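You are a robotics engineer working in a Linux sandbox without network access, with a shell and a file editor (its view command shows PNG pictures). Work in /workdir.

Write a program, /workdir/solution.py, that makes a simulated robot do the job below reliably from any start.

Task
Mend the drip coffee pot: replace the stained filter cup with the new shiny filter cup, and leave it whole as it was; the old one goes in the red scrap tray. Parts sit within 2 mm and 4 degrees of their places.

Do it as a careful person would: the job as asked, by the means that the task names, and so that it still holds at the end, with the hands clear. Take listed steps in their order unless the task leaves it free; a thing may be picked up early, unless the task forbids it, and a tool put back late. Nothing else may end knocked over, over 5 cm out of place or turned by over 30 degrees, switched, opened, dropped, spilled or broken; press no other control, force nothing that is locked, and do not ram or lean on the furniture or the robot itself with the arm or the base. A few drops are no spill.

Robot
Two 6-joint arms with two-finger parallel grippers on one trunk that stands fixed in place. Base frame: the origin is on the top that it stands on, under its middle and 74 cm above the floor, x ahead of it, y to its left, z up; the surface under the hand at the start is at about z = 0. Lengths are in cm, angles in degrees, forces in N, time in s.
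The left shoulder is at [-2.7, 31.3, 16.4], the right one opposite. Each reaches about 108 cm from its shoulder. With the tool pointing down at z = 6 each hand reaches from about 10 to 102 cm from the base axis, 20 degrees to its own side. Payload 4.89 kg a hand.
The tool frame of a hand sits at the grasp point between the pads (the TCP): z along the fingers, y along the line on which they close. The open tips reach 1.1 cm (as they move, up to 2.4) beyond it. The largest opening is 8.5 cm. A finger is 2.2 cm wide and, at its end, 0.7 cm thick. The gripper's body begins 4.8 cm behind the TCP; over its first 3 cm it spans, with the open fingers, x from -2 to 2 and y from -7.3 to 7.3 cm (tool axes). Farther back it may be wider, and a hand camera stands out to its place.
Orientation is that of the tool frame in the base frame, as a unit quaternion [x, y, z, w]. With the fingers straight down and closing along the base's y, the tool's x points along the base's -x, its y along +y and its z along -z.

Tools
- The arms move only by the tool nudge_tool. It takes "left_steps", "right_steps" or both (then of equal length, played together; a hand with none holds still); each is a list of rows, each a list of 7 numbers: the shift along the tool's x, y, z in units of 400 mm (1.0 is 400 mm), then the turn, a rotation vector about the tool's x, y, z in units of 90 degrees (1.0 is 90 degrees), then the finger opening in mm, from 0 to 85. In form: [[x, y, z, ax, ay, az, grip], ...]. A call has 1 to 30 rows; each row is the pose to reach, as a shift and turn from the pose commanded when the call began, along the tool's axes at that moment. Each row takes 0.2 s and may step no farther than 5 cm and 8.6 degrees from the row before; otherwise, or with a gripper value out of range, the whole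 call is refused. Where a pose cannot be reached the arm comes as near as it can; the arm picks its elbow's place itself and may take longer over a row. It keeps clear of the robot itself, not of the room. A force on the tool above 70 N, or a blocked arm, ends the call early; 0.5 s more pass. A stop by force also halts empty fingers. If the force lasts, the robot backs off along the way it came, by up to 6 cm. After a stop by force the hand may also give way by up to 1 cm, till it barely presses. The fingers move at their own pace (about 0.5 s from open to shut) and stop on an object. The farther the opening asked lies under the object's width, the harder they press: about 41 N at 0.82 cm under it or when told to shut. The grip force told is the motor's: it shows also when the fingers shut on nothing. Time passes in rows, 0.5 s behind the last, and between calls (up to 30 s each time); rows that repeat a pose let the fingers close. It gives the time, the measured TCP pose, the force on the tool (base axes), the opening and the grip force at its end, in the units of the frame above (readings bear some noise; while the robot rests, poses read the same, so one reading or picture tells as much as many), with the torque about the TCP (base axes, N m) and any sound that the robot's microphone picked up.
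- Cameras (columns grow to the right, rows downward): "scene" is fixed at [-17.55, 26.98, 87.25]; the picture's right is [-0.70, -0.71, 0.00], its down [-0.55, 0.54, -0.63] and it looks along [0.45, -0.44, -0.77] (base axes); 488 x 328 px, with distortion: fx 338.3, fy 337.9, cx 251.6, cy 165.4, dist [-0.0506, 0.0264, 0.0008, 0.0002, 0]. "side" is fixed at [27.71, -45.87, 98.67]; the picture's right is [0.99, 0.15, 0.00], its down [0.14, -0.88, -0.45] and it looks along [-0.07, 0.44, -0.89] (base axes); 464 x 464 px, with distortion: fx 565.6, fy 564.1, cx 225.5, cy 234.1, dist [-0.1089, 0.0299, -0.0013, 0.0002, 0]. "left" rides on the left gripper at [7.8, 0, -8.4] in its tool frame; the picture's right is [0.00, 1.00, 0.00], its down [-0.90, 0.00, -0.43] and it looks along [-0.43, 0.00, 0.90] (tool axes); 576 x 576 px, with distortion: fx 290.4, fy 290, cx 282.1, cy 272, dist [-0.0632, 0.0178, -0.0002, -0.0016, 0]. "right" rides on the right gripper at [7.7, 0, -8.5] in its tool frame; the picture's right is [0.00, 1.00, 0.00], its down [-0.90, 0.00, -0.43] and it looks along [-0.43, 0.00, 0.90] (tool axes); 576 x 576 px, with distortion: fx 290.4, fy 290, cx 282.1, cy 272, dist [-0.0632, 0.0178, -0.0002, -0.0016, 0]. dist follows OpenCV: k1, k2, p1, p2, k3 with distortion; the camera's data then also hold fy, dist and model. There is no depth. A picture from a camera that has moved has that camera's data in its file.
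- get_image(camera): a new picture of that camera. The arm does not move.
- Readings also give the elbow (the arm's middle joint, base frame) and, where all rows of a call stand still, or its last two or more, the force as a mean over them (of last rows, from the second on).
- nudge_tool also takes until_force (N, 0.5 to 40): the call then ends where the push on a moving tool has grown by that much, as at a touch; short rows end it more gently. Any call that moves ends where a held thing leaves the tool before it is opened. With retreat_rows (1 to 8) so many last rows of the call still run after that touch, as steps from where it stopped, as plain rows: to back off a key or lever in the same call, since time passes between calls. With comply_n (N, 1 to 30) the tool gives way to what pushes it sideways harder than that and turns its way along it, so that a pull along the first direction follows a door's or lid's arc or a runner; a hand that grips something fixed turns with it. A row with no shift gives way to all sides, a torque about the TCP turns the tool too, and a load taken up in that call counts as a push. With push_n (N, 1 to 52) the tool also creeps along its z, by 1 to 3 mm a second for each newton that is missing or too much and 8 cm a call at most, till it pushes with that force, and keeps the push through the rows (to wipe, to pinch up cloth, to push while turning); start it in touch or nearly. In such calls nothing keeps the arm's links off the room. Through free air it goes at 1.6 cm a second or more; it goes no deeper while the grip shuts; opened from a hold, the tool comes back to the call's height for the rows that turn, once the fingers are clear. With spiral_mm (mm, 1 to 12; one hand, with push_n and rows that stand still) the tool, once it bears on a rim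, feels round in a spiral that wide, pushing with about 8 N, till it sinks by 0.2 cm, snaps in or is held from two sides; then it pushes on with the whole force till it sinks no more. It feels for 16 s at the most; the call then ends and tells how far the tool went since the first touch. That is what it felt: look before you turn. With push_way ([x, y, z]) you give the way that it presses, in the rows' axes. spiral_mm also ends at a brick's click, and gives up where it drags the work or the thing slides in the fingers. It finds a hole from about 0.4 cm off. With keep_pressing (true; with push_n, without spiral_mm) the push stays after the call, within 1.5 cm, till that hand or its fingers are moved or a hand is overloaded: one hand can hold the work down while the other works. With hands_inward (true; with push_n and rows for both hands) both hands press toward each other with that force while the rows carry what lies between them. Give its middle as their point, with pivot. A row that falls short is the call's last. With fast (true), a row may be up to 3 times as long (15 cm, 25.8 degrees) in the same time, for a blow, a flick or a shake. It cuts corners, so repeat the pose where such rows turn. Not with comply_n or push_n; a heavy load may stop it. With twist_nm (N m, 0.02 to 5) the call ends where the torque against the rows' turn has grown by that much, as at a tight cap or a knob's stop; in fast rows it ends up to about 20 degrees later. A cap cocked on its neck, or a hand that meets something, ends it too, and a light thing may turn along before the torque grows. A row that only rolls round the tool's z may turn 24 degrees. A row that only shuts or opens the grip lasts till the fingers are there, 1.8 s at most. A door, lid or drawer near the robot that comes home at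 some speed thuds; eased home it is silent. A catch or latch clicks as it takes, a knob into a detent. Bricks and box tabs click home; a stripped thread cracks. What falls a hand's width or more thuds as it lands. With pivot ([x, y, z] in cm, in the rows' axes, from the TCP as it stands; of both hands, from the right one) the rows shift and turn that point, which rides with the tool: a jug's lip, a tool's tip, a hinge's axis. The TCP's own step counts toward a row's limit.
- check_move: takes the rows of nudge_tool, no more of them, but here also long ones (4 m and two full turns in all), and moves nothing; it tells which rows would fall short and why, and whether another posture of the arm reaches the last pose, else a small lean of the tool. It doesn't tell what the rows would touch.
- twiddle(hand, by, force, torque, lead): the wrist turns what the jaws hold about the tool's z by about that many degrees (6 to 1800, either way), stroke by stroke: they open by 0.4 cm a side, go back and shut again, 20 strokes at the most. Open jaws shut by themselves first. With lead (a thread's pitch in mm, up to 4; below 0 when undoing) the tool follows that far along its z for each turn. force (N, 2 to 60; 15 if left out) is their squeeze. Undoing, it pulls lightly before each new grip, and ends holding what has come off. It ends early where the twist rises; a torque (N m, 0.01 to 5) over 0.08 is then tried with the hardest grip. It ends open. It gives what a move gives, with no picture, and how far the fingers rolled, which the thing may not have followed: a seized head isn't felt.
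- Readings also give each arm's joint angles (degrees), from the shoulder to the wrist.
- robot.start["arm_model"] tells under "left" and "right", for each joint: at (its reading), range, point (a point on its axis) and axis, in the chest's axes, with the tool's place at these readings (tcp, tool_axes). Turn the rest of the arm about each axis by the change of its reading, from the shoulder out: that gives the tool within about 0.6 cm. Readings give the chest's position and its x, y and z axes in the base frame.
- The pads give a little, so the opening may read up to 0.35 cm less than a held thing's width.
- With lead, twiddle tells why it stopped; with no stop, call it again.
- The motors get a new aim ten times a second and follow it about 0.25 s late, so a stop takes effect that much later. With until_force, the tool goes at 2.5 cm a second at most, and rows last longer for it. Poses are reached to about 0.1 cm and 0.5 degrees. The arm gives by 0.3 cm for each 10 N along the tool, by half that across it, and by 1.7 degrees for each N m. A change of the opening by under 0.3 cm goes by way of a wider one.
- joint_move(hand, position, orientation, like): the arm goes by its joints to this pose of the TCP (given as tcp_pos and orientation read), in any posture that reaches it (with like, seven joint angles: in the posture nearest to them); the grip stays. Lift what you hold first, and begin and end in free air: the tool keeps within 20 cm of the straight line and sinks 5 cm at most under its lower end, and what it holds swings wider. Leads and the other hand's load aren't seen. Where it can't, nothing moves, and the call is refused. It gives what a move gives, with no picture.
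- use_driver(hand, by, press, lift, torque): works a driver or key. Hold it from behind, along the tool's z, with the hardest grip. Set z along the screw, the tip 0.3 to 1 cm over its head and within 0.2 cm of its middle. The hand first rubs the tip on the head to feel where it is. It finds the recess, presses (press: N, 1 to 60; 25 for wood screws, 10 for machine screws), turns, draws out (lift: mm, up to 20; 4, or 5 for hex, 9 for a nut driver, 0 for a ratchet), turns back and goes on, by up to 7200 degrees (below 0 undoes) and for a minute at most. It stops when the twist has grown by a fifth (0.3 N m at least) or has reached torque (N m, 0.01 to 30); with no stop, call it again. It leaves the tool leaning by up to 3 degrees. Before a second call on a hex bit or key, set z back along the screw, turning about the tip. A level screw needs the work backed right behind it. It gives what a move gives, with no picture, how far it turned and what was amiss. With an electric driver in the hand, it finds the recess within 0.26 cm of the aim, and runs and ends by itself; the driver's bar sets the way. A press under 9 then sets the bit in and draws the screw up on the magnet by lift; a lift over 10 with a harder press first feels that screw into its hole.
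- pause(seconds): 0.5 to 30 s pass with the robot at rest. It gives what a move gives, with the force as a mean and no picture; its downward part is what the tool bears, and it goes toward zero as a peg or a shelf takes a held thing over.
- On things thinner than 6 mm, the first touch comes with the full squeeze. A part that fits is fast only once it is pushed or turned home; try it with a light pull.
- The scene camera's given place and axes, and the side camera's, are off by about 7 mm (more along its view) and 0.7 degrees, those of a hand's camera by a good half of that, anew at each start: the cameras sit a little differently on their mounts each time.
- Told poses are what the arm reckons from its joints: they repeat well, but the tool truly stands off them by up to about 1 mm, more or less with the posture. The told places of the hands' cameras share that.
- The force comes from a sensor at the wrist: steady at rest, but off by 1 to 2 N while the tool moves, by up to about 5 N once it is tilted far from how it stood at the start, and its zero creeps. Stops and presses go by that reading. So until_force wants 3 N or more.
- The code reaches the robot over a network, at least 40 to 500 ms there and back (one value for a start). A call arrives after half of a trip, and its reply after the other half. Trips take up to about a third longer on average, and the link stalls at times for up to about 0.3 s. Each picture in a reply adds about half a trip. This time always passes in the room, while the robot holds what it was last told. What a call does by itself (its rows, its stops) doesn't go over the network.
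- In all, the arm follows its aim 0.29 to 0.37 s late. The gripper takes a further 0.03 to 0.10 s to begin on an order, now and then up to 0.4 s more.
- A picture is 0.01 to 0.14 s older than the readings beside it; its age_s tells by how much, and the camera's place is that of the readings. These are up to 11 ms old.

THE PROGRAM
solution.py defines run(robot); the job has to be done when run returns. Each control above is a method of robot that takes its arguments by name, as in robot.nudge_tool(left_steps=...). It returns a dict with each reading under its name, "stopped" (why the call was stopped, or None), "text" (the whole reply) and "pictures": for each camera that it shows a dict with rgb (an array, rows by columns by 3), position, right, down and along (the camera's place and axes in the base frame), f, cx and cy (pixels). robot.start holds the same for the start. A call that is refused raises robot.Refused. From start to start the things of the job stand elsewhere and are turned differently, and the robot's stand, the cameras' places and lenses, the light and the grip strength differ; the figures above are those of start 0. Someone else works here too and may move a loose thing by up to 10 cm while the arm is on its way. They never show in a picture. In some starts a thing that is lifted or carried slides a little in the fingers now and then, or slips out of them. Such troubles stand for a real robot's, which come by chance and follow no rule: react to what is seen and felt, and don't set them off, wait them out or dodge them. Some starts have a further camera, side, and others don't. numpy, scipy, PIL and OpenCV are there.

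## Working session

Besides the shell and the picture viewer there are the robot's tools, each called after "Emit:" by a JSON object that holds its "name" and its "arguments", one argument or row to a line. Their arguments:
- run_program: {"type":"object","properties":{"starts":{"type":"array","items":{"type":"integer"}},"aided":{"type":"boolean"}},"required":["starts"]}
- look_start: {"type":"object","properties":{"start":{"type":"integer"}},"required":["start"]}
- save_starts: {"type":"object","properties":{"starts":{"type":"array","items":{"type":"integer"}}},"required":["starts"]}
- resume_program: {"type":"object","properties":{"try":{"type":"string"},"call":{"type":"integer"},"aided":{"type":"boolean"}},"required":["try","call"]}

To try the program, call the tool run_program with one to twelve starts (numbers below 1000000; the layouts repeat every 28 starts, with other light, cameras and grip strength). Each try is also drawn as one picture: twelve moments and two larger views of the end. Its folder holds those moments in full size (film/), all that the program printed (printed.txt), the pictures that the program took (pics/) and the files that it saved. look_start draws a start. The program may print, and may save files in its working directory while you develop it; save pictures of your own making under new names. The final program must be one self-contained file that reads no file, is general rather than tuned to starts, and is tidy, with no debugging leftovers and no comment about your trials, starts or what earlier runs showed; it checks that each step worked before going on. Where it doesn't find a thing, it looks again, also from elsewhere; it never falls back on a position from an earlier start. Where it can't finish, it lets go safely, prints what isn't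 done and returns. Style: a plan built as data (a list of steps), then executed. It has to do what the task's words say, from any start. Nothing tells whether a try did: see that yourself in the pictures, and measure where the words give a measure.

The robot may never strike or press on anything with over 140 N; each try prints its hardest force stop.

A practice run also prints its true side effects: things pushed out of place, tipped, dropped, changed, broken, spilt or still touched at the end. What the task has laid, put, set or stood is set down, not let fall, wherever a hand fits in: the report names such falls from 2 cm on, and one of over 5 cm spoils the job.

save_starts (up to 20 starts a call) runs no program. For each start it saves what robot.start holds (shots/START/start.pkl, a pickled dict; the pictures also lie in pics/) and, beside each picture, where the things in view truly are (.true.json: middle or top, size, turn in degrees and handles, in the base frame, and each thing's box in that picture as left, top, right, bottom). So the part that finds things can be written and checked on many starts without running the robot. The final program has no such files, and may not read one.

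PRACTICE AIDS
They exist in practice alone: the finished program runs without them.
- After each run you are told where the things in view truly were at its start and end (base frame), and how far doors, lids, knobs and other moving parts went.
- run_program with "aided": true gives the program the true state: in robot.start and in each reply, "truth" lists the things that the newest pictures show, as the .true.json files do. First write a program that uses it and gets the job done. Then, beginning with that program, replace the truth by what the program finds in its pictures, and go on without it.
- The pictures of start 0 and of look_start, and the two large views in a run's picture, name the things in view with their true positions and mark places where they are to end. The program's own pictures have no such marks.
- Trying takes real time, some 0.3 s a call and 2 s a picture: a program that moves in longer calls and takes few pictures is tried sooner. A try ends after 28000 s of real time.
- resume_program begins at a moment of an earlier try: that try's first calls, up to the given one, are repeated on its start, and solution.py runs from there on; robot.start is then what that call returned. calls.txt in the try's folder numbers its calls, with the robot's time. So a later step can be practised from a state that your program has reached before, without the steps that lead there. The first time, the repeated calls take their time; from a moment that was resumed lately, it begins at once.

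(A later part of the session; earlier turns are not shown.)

```bash
cd /workdir && cat src/c_job.py
```

```text
# ---------------------------------------------------------------------------------------------
# The job
# ---------------------------------------------------------------------------------------------

BOARD, TRAY, POT = 'board', 'tray', 'pot'
ATTEMPTS = 6
SURE, LIKELY = 0.55, 0.3    # match scores: enough to find a part, enough to confirm a place
CAMERA_ASIDE = 7.0          # the hand stands this far aside when its camera is over a place
TRAVEL_HEIGHT = 38.0
WIDE_GRIP_YAW = -90         # wide-open fingers close across the board, clear of the pot's handle
VANTAGES = [(3, 0, 33), (6, -11, 30), (6, 11, 30), (10, 0, 27), (-2, 0, 38)]
NUDGES = [(0, 0, 0), (0, 0, 0), (0.08, 0, 0), (-0.05, 0.08, 0), (-0.05, -0.08, 0)]


class Job:
    """What is known of the scene, and the steps that the plan is made of."""

    def __init__(self, robot):
        self.start = robot.start
        self.hands = {side: Hand(robot, side) for side in ('left', 'right')}
        self.hand = None
        self.board = self.tray = None
        self.feet = {}          # where each part was last seen or put
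        self.stack = ['pot', 'stained cup', 'disc', 'dish', 'lid']
        self.off_axis = dict.fromkeys(PARTS, np.zeros(3))   # of parts in the stack, from the pot
        self.hang = np.zeros(3)     # the held part's foot in the tool frame

    # --- What stands where ---

    def top(self, name):
        return self.feet[name][2] + PARTS[name].height

    def summit(self):
        """The part of the stack that stands out highest."""
        return max(self.stack, key=lambda name: PARTS[name].seat + PARTS[name].height)

    def seat(self, name):
        return self.feet['pot'] + PARTS[name].seat * UP

    def others(self, name):
        return {other: foot for other, foot in self.feet.items() if other not in (name, self.hand.load)}

    def floor_under(self, point):
        for support in (self.board, self.tray):
            if support.depth(point) > 0:
                return at_height(point, support.centre[2])
        return at_height(point, 0)

    def note(self, name, foot):
        """Record where a part is; beyond its play, a part of the stack takes the whole stack along."""
        if name not in self.stack:
            self.feet[name] = foot
            return
        if name in self.feet and apart(foot, self.feet[name]) < 0.3:
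            self.off_axis[name] = limited(foot - self.feet['pot'], PARTS[name].play)
        self.feet['pot'] = at_height(foot - self.off_axis[name], BOARD_TOP)
        for member in self.stack:
            self.feet[member] = self.seat(member) + self.off_axis[member]

    def obstacles(self, name):
        """Everything but this part, as rows of (x, y, top, radius)."""
        rows = [[*(foot + ring.height * UP), ring.radius]
                for other, foot in self.others(name).items() for ring in PARTS[other].rings]
        pot = self.feet['pot'] + PARTS['pot'].height * UP
        rows.append([*pot, PARTS['pot'].radius])
        for side in (-1, 1):
            rows.append([*(pot + side * (SPOUT_REACH - 1.5) * self.board.axes()[0]), 1.5])
        return np.array(rows)

    def clear_height(self):
        """The height of the grasp point at which the hand and its load pass over everything."""
        below = self.hang[2] + 2.3 if self.hand.load else FINGER_REACH + 1.8
        return max(self.top(name) for name in self.others(None)) + below

    def free_yaw(self, name, foot):
        """The yaw that leaves the hand most room round a part standing on the floor here."""
        part = PARTS[name]
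        half = part.opening / 2
        outline_of_hand = np.array(     # circles in the tool frame: x, y, lowest z, radius
            [(x, side * y, z, radius) for side in (-1, 1) for x in (-0.6, 0.6)
             for y, z, radius in ((half + 0.4, 2.0, 0.7), (half + 1.6, -2.0, 1.3), (5.5, -4.8, 1.8))]
            + [(7.8, 0, -5.5, 3.0)])
        obstacles = self.obstacles(name)
        usual = WIDE_GRIP_YAW if part is CUP and self.board.depth(foot) > 0 else 0

        def cost(yaw):
            circles = foot + part.grip * UP + pointing_down(yaw).apply(outline_of_hand[:, :3])
            gaps = apart(circles[:, None], obstacles[:, :3]) - outline_of_hand[:, 3:] - obstacles[:, 3]
            gaps = np.maximum(gaps, circles[:, 2:] - obstacles[:, 2])
            return abs(yaw - usual) / 360 - min(gaps.min(), 1.0)

        return min(range(-90, 91, 15), key=cost)

    # --- Getting about and looking ---

    def travel(self, goal, yaw, **manner):
        """Go up, across and down to a pose."""
        hand = self.hand
        cruise = max(hand.position[2], goal[2], self.clear_height())
        hand.follow([(at_height(hand.position, cruise), hand.rotation),
                     (at_height(goal, cruise), pointing_down(yaw)), (goal, pointing_down(yaw))],
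                    pace=2.5 if hand.load else 4.0, **manner)

    def held_foot(self):
        return self.hand.position + self.hand.rotation.apply(self.hang)

    def look(self):
        """A picture, with what the held part hides marked."""
        view = self.hand.look()
        if self.hand.load:
            rings = PARTS[self.hand.load].rings
            view.covers = [(self.held_foot() + ring.height * UP, ring.radius) for ring in rings]
        return view

    def views_round(self, centre):
        """Pictures from one vantage after another, for as long as they are wanted."""
        for offset in VANTAGES:
            self.travel(at_height(centre, 0) + offset, 0, exact=False)
            yield self.look()

    def look_down_on(self, foot, yaw):
        z = max(self.clear_height(), 16.0)
        self.travel(at_height(foot, z) + CAMERA_ASIDE * heading(yaw), yaw, exact=False)
        return self.look()

    def sight(self, name):
        """Measure a part's place from straight above, seeking it if it has gone; gives the view."""
        rings = PARTS[name].rings
        for _ in range(3):
            expected = self.feet[name]
            view = self.look_down_on(expected, 0 if name in self.stack else self.free_yaw(name, expected))
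            foot, score = search(view, rings, expected, 2.0)
            if score < SURE:
                self.seek(name)
                continue
            self.note(name, fit([view], rings, foot)[0])
            if apart(foot, expected) < 1.5:
                return view
        raise Setback(f"the {name}'s place can't be measured")

    def seek(self, name):
        """Find a part that isn't where it was left: on the pot, or upright anywhere round about."""
        rings = PARTS[name].rings
        loose = [foot for other, foot in self.others(name).items() if other not in self.stack]

        def vacant(feet):
            return np.all([apart(feet, foot) > 3.5 for foot in loose + [self.feet['pot']]], axis=0)

        for view in self.views_round(self.board.centre):
            if name in self.stack:
                foot, score = search(view, rings, self.seat(name), 12)
            else:
                foot, score = search(view, rings, self.floor_under(self.feet[name]), 20, vacant)
                foot = self.floor_under(foot)
            if score >= SURE:
                return self.note(name, foot)
        raise Setback(f"the {name} can't be found")

    def measure_hang(self, view):
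        """Update where the held part sits in the fingers, in which it may have slid."""
        rings, covers, view.covers = PARTS[self.hand.load].rings, view.covers, []
        feet = self.held_foot() + np.arange(-1.6, 0.5, 0.06)[:, None] * UP
        scores = match(view, rings, feet)
        if scores.max() > LIKELY:
            foot, _ = fit([view], rings, feet[scores.argmax()], free_height=True)
            if abs(foot[2] - self.held_foot()[2]) < 0.25:
                foot, _ = fit([view], rings, self.held_foot())
            self.hang = self.hand.rotation.inv().apply(foot - self.hand.position)
        view.covers = covers

    # --- Steps: getting to know the scene ---

    def choose_hand(self):
        """Find the tray, and take the hand on its side for the work."""
        def views():
            yield [View(picture) for picture in self.start['pictures'].values()]
            for x, y in ((32, 22), (42, 28), (25, 12)):
                for side, sign in (('left', 1), ('right', -1)):
                    hand = self.hands[side]
                    hand.rise(TRAVEL_HEIGHT + 4, exact=False)
                    hand.go(np.array([x, sign * y, TRAVEL_HEIGHT + 4]), 0, exact=False)
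                    yield [hand.look()]

        for batch in views():
            tray, share = max((find_tray(view, (30, 0), 48) for view in batch), key=lambda found: found[1])
            if share > 0.85:
                self.tray = tray
                self.hand = self.hands['left' if tray.centre[1] > 0 else 'right']
                return
        raise Setback("the tray can't be found")

    def locate_board(self):
        inward = -np.sign(self.tray.centre[1])
        for x, y in ((7, 15), (7, 27), (16, 15), (7, 0)):
            self.hand.rise(TRAVEL_HEIGHT, exact=False)
            self.hand.go(at_height(self.tray.centre + [x, inward * y, 0], TRAVEL_HEIGHT), 0, exact=False)
            self.board, score = find_board(self.hand.look(), self.tray.centre, 34)
            if score > 0.5:
                return
        raise Setback("the board can't be found")

    def stow_idle_arm(self):
        """Swing the other arm away if it stands near the board, else stretch it out high up."""
        idle = next(hand for hand in self.hands.values() if hand is not self.hand)
        reach = idle.position - idle.base
        bearing = math.degrees(math.atan2(reach[1], reach[0]))
        if apart(idle.base, self.board.centre) < 41:
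            idle.rise(42, exact=False)
            turns = np.linspace(0, math.copysign(120, idle.base[1]) - bearing, 8)
            idle.follow([(idle.base + 48 * heading(bearing + turn) + 42 * UP, pointing_down(idle.yaw + turn))
                         for turn in turns], exact=False)
        else:
            idle.rise(45, exact=False)
            idle.go(idle.base + 63 * heading(bearing) + 45 * UP, idle.yaw, exact=False)

    def locate_parts(self):
        """Find the pot by its lid and the new cup, and calibrate the hand camera on them."""
        lid_rings, lid_level = PARTS['lid'].rings, self.board.centre + PARTS['lid'].seat * UP
        for offset in VANTAGES:
            self.hand.rise(offset[2])
            self.hand.go(at_height(self.board.centre, 0) + offset, 0, exact=False)
            views = [self.hand.look()]
            lid, lid_score = search(views[0], lid_rings, lid_level, 14)
            cup, cup_score = search(views[0], CUP.rings, self.board.centre, 24, lambda feet: apart(feet, lid) > 6)
            if min(lid_score, cup_score) >= SURE:
                break
        else:
            raise Setback("the pot and the new cup can't both be found")
        self.note('lid', lid)
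        self.note('new cup', self.floor_under(cup))

        for yaw, aside in ((90, 0), (0, 0), (-90, 0), (0, CAMERA_ASIDE)):
            self.travel(at_height(lid, 22) + aside * heading(yaw), yaw, exact=False)
            views.append(self.hand.look())
        self.calibrate(views)

    def calibrate(self, views):
        names = ('lid', 'new cup')
        for half in (2.5, 0.5):
            sightings = []
            for name in names:
                rings = PARTS[name].rings
                found = [(view, *search(view, rings, self.feet[name], half)) for view in views]
                seen = [(view, fit([view], rings, foot)[0]) for view, foot, score in found if score > 0.45]
                if len(seen) < (4 if name == 'lid' else 1):
                    raise Setback(f'the {name} shows in too few pictures to calibrate the camera')
                sightings.append((rings, seen))
            mount, feet = solve_mount(sightings)
            for view in views:
                view.remount(mount)
            for name, foot in zip(names, feet):
                self.note(name, at_height(foot, self.feet[name][2]))
        for (rings, seen), foot in zip(sightings, feet):
            if any(apart(fit([view], rings, foot)[0], foot) > 0.25 for view, _ in seen):
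                raise Setback('the pictures disagree, so the camera is not calibrated')
        self.hand.mount = mount

    def locate_tray(self):
        """Measure the tray from close by; gives the view."""
        toward_board = limited(self.board.centre - self.tray.centre, 9)
        for view in self.views_round(self.tray.centre + toward_board):
            tray, share = find_tray(view, self.tray.centre, 25)
            if share > 0.85:
                self.tray = tray
                return view
        raise Setback("the tray can't be found")

    # --- Steps: moving parts ---

    def transfer(self, name, goal):
        """Take a part, put it at its goal and see that it is there."""
        if self.hand.load != name:
            self.pick(name)
        {BOARD: self.put_on_board, TRAY: self.put_in_tray, POT: self.put_on_pot}[goal](name)

    def pick(self, name):
        hand, part = self.hand, PARTS[name]
        guide = self.summit() if name in self.stack else name
        rings = PARTS[guide].rings
        above = self.sight(guide)
        yaw = 0 if name in self.stack else self.free_yaw(name, self.feet[name])
        self.travel(at_height(self.feet[guide], self.top(guide) + 4.2), yaw, opening=part.opening)
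        close = self.look()
        foot, score = search(close, rings, self.feet[guide], 0.8)
        if score < LIKELY or apart(foot, self.feet[guide]) > 0.3:
            raise Setback(f'the {guide} is no longer where it was seen')
        self.note(guide, fit([above, close], rings, self.feet[guide])[0])

        foot, on_pot = self.feet[name], name in self.stack
        grasp = foot + part.grip * UP
        if hand.go(grasp, yaw, pace=0.5, feel=True):
            raise Setback(f'the fingers met something on the way to the {name}')
        if on_pot and name == 'lid':
            # Closing on the way up keeps the lid from wedging the dish.
            hand.go(grasp + 1.2 * UP, yaw, pace=0.1, opening=0)
            depth = part.grip + 0.3
        else:
            hand.set_opening(0)
            depth = hand.position[2] - foot[2]
        if abs(hand.opening - part.width) > 0.35:
            raise Setback(f"the fingers didn't close on the {name}")
        hand.load = name
        self.hang = np.array([hand.rotation.inv().apply(at_height(foot - hand.position, 0))[0], 0, depth])
        if on_pot:
            self.stack.remove(name)

        free = self.top(self.summit()) if on_pot else foot[2]
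        hand.go(at_height(grasp, free + depth + 1.0), yaw, pace=0.5)
        if on_pot and name == 'lid':
            self.leave_dish_behind(grasp)
        hand.go(at_height(grasp, self.clear_height()), yaw, pace=1.5)

    def leave_dish_behind(self, grasp):
        """See that the dish has stayed on the stained cup; shake it off the lid if it hasn't."""
        directions = np.array([heading(angle) for angle in range(155, 206, 2)])
        cup = self.feet['stained cup']
        rim, wall = cup + 2.85 * directions + 6.9 * UP, cup + 3.0 * directions + 5.0 * UP
        for _ in range(3):
            self.hand.go(grasp + 6 * UP, 0, pace=1.0)
            view = self.look()
            red, _, blue = sample(view.rgb, view.project(np.array([rim, wall]))).mean(1).T
            brownness = (red - blue) / (red + blue + 1)
            if brownness[0] < 0.7 * brownness[1]:
                return
            self.hand.go(grasp + 0.9 * UP, 0, pace=0.5, feel=True)
            self.hand.shake()

    def carry_over(self, spot, yaw):
        """Bring the held part's foot over a spot; gives a view of both."""
        offset = pointing_down(yaw).apply(self.hang)
        self.travel(at_height(spot - offset, self.clear_height()), yaw)
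        view = self.look()
        self.measure_hang(view)
        return view

    def lower(self, spot, yaw, careful_from):
        """Lower the held part to a touch; gives its foot's height over the spot, or -1 without one."""
        goal = spot - pointing_down(yaw).apply(self.hang)
        self.hand.go(at_height(goal, self.hand.position[2]), yaw)
        for height, pace in ((careful_from, 0.5), (-0.8, 0.15)):
            if self.hand.position[2] > goal[2] + height and self.hand.go(goal + height * UP, yaw, pace=pace, feel=True):
                return self.hand.position[2] - goal[2]
        return -1.0

    def let_go(self):
        """Open the fingers and draw them straight up, clear of the part."""
        name, self.hand.load = self.hand.load, None
        self.feet[name] = self.held_foot()
        self.hand.set_opening(PARTS[name].opening)
        self.hand.rise(self.top(self.summit() if name in self.stack else name) + 4.2, pace=1.0)

    def set_down(self, name, spot, yaw):
        if abs(self.lower(spot, yaw, careful_from=1.0)) > 0.6:
            raise Setback(f"the {name} didn't come to rest where it should")
        self.let_go()
        self.feet[name] = spot

    def put_on_board(self, name):
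        """Park the held part on the bare spot of the board that lies farthest from everything."""
        radius = PARTS[name].radius
        along, across = BOARD_SIZE / 2 - radius - 0.6
        spots = [self.board.point(a * along, b * across) for a in (-1, -0.6, 0.6, 1) for b in (-1, 0, 1)]
        obstacles = self.obstacles(name)
        spots.sort(key=lambda spot: -(apart(obstacles[:, :3], spot) - obstacles[:, 3]).min())
        for spot in spots[:4]:
            yaw = self.free_yaw(name, spot)
            view = self.carry_over(spot, yaw)
            points = grid(spot, radius, 0.15)
            shown = (apart(points, spot) < radius) & view.unhidden(points)
            edginess = np.linalg.norm(sample(view.edges, view.project(points)), axis=-1)
            if ((edginess > 0.8) & shown).sum() <= 0.05 * shown.sum():
                return self.set_down(name, spot, yaw)
        raise Setback(f'there is no bare spot for the {name}')

    def put_in_tray(self, name):
        for _ in range(2):
            spot = self.tray.centre + limited(self.board.centre - self.tray.centre, 0.5)
            view = self.carry_over(spot, 0)
            points = grid(spot, 4.0, 0.25)
            shown = (apart(points, spot) < 4.0) & view.unhidden(points)
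            if (is_red(sample(view.rgb, view.project(points))) & shown).sum() >= 0.9 * shown.sum():
                break
            self.locate_tray()
        self.set_down(name, spot, 0)
        view = self.locate_tray()
        foot, score = search(view, CUP.rings, self.tray.centre, 3.0)
        if score < LIKELY or self.tray.depth(foot) < 3.0:
            raise Setback(f"the {name} isn't standing in the tray")

    def put_on_pot(self, name):
        for nudge in NUDGES:
            if self.insert(name, np.array(nudge)):
                self.stack.append(name)
                self.let_go()
                self.note(name, self.feet[name])
                return self.inspect(name)
        self.put_on_board(name)
        raise Setback(f"the {name} wouldn't go in and needs a fresh grip")

    def insert(self, name, nudge):
        """Lower the held part into the stack; True once it rests at the height of its seat."""
        mouth = self.summit()
        self.sight(mouth)
        seat = self.seat(name) + self.off_axis[mouth] / 2 + nudge
        view = self.carry_over(seat, 0)
        foot, score = search(view, PARTS[mouth].rings, self.feet[mouth], 1.0)
        if score > SURE and apart(foot, self.feet[mouth]) > 0.5:
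            return False
        if -0.6 < self.lower(seat, 0, careful_from=self.top(mouth) - seat[2] + 0.5) < 0.35:
            return True
        self.hand.rise(self.clear_height(), pace=0.5)
        return False

    def inspect(self, name):
        """See that a part on the pot sits level and fully home."""
        rings, seat = PARTS[name].rings, self.seat(name)
        close, above = self.look(), self.look_down_on(seat, 0)
        foot, score = search(above, rings, seat, 1.0)
        if score < LIKELY:
            raise Setback(f"the {name} doesn't show in its place")
        if name == self.summit():
            raised, turn = fit([close, above], rings, foot, free_height=True, free_tilt=True)
            if raised[2] - seat[2] > 0.35 or tilt_of(turn) > 4:
                raise Setback(f"the {name} doesn't sit level in its place")
            self.note(name, fit([above], rings, foot)[0])

    # --- Steps: finishing ---

    def recover(self):
        """After a setback: open empty fingers and draw the hand straight up."""
        if self.hand is None or not self.feet:
            return
        if not self.hand.load and self.hand.asked_opening == 0:
            self.hand.set_opening(min(self.hand.opening + 1.0, FULLY_OPEN))
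        self.hand.rise(self.clear_height(), pace=1.0, exact=False)

    def withdraw(self):
        """Set down whatever is still held and take the hand well clear."""
        if self.hand is None:
            return
        if self.hand.load:
            self.put_on_board(self.hand.load)
        self.hand.rise(TRAVEL_HEIGHT, opening=FULLY_OPEN, exact=False)


Step = namedtuple('Step', 'description action arguments', defaults=[()])

PLAN = [
    Step('find the tray and choose a hand', Job.choose_hand),
    Step('find the board', Job.locate_board),
    Step('move the other arm out of the way', Job.stow_idle_arm),
    Step('find the pot and the new cup', Job.locate_parts),
    Step('take off the lid', Job.transfer, ('lid', BOARD)),
    Step('take off the spreader dish', Job.transfer, ('dish', BOARD)),
    Step('take out the press disc', Job.transfer, ('disc', BOARD)),
    Step('measure the tray', Job.locate_tray),
    Step('put the stained cup in the tray', Job.transfer, ('stained cup', TRAY)),
    Step('fit the new cup', Job.transfer, ('new cup', POT)),
    Step('put the press disc back', Job.transfer, ('disc', POT)),
    Step('put the spreader dish back', Job.transfer, ('dish', POT)),
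    Step('put the lid back', Job.transfer, ('lid', POT)),
    Step('take the hand clear', Job.withdraw),
]


def attempt(robot, job, step):
    """Try a step until it works, a few times at most; tells whether it did."""
    for number in range(ATTEMPTS):
        try:
            if number:
                job.recover()
            step.action(job, *step.arguments)
            return True
        except (Setback, robot.Refused) as trouble:
            print(f'{step.description}: {trouble}')
    return False


def run(robot):
    job = Job(robot)
    for index, step in enumerate(PLAN):
        if not attempt(robot, job, step):
            attempt(robot, job, Step('draw back', Job.recover))
            attempt(robot, job, PLAN[-1])
            print('Not done: ' + '; '.join(left.description for left in PLAN[index:-1]))
            return
    print('Done: the pot is whole with the new cup, and the stained cup is in the tray.')
```

```bash
cd /workdir && cat dev/logs.py dev/t3.py && ls runs runs/015_start40 && cat runs/015_start40/printed.txt | head -30; python - <<'E'
from PIL import Image
import glob
ims=[Image.open(f).convert('RGB').resize((610,410)) for f in [sorted(glob.glob(f'shots/{s}/pics/*scene.png'))[0] for s in (0,3,5,8)]]
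W=Image.new('RGB',(1220,820))
for i,m in enumerate(ims): W.paste(m,((i%2)*610,(i//2)*410))
W.save('pics/t.png')
E
```

```text
import pickle,glob,cv2,numpy as np,os
def load(run):
    run=run if run.startswith('/') else '/workdir/runs/'+run
    L=pickle.load(open(run+'/log.pkl','rb'))
    fs=[f for f in sorted(glob.glob(run+'/pics/*.png'),key=lambda f:int(os.path.basename(f).split('_')[0])) if not os.path.basename(f).startswith('000')]
    assert len(fs)==len(L),(len(fs),len(L))
    for e,f in zip(L,fs): e['file']=f
    return L
def pic(e):
    c=dict(e['cam']); c['rgb']=cv2.imread(e['file'])[:,:,::-1].copy(); return c
def tile(ims,cols,out='/workdir/pics/t.png'):
    ims=list(ims)
    while len(ims)%cols: ims.append(np.zeros_like(ims[0]))
    cv2.imwrite(out,np.vstack([np.hstack(ims[i:i+cols]) for i in range(0,len(ims),cols)]))
def crop(e,box=(138,60,438,400),s=1.0,label=None):
    im=cv2.imread(e['file'])[box[1]:box[3],box[0]:box[2]]
    im=cv2.resize(im,None,fx=s,fy=s,interpolation=cv2.INTER_CUBIC if s>1 else cv2.INTER_AREA)
    cv2.putText(im,label or e['tag'],(3,14),0,0.5,(0,255,255),1); return im
import sys,glob,os,time; sys.path[:0]=['dev','src']
from a_vision import *; from logs import *
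np.set_printoptions(precision=2,suppress=True,linewidth=200)
N={'lid':'drip pot lid','dish':'water spreader dish','disc':'coffee press disc','stained cup':'stained filter cup','new cup':'shiny filter cup','pot':'drip pot'}
def mk(e): return View(pic(e),e['mount'],(e['p'],Rotation.from_quat(e['q']),e['opening']))
def draw(v,shape,foot,turn,half=70,s=2.2):
    _,uv,_,seen=outline(v,shape,foot[None],turn,64); c=np.clip(uv[0].mean(0).astype(int),half,575-half)
    im=((v.rgb[c[1]-half:c[1]+half,c[0]-half:c[0]+half,::-1]/255.)**0.6*255).astype(np.uint8); im=cv2.resize(im,(300,300),interpolation=cv2.INTER_CUBIC); s=150/half
    for a in (uv[seen]-c+half+.5)*s: cv2.circle(im,(int(a[0]),int(a[1])),1,(0,255,0),-1)
    return im
def test(run,idx,close,k):
    L=load(run); e=L[idx[0]]; V=[mk(L[i]) for i in idx]; P=PARTS[k]; board=Rectangle(*e['board']); tray=Rectangle(*e['tray'])
    T={t['name']:t for i in idx for t in L[i]['truth']}; t=T[N[k]]
    for v in V:
        for o in PARTS:
            if o!=k and N[o] in T and T[N[o]]['tilt']<5: v.erase(PARTS[o],np.array(T[N[o]]['centre'])-PARTS[o].height/2*UP)
    g=grid(board.centre,30,0.6).reshape(-1,3); g=g[board.depth(g)>-11]; g[:,2]=np.where(board.depth(g)>0,.8,np.where(tray.depth(g)>0,.4,0))
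    print([(sh,apart(busiest(V,g+2*UP,sh),t['centre']).min().round(1)) for sh in (.03,.06,.1,.2,.3)]); g=busiest(V,g+2*UP,0.3)-2*UP
    print(run,k,'true',t['centre'],t['tilt'],len(g)); res=[]
    fam=[(P.rings,[(UPRIGHT,g)])]
    for r in P.rests:
        turns=[tilted(r,b) for b in np.arange(0,360,15 if r<175 else 360)]
        fam.append((P.body,[(tu,g+UP*P.body.drop(tu)-at_height(tu.apply(UP*P.height/2),0)) for tu in turns]))
    for sh,op in fam:
        t0=time.time(); R=best_poses(V,sh,op); res+=[(r,sh) for r in R]
        print('  %.0fs'%(time.time()-t0),' | '.join('%.2f d%.1f t%.0f'%(s,np.linalg.norm(f+tu.apply(UP*P.height/2)-t['centre']),tilt_of(tu)) for s,f,tu in R))
    (s,f,tu),sh=max(res,key=lambda r:r[0][0]); C=[mk(L[i]) for i in close]
    if C:
        f,tu=fit(V+C,sh,f,tu,True,True); print('  close',f+tu.apply(UP*P.height/2)-t['centre'],tilt_of(tu),[match([c],sh,f[None],tu) for c in V+C])
    return [draw(v,sh,f,tu,45) for v in V]+[draw(v,sh,f,tu,85) for v in C]
if __name__=='__main__':
    ims=test('016_start44',(17,18,19),(20,21,22),'new cup')+test('016_start44',(24,25,26),(27,28,29),'disc')+test('016_start44',(24,25,26),(),'new cup')+test('016_start44',(24,25,26),(),'lid')
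    tile(ims,6)
runs:
003_start0
004_start0
005_start0
006_start0
007_start0
008_start17
008_start22
008_start5
008_start8
009_start5
010_start5
011_start5
012_start5
013_start1
013_start10
013_start11
013_start2
013_start3
013_start4
013_start6
013_start7
013_start8
013_start9
014_start28
014_start31
015_start40
015_start41
015_start42
015_start43
015_start44
015_start45
015_start46
015_start47
015_start48
015_start49
015_start50
015_start51
016_start44
016_start51
017_start51

runs/015_start40:
calls.txt
film
film.png
log.pkl
pics
printed.txt
solution.py
trace.txt
take off the lid: the lid slipped out of the fingers @30
take off the lid: the lid's place can't be measured @44
take off the lid: the lid's place can't be measured @56
take off the lid: the lid's place can't be measured @68
take off the lid: the lid's place can't be measured @80
take off the lid: the lid's place can't be measured @92
Not done: take off the lid; take off the spreader dish; take out the press disc; measure the tray; put the stained cup in the tray; fit the new cup; put the press disc back; put the spreader dish back; put the lid back @93
```

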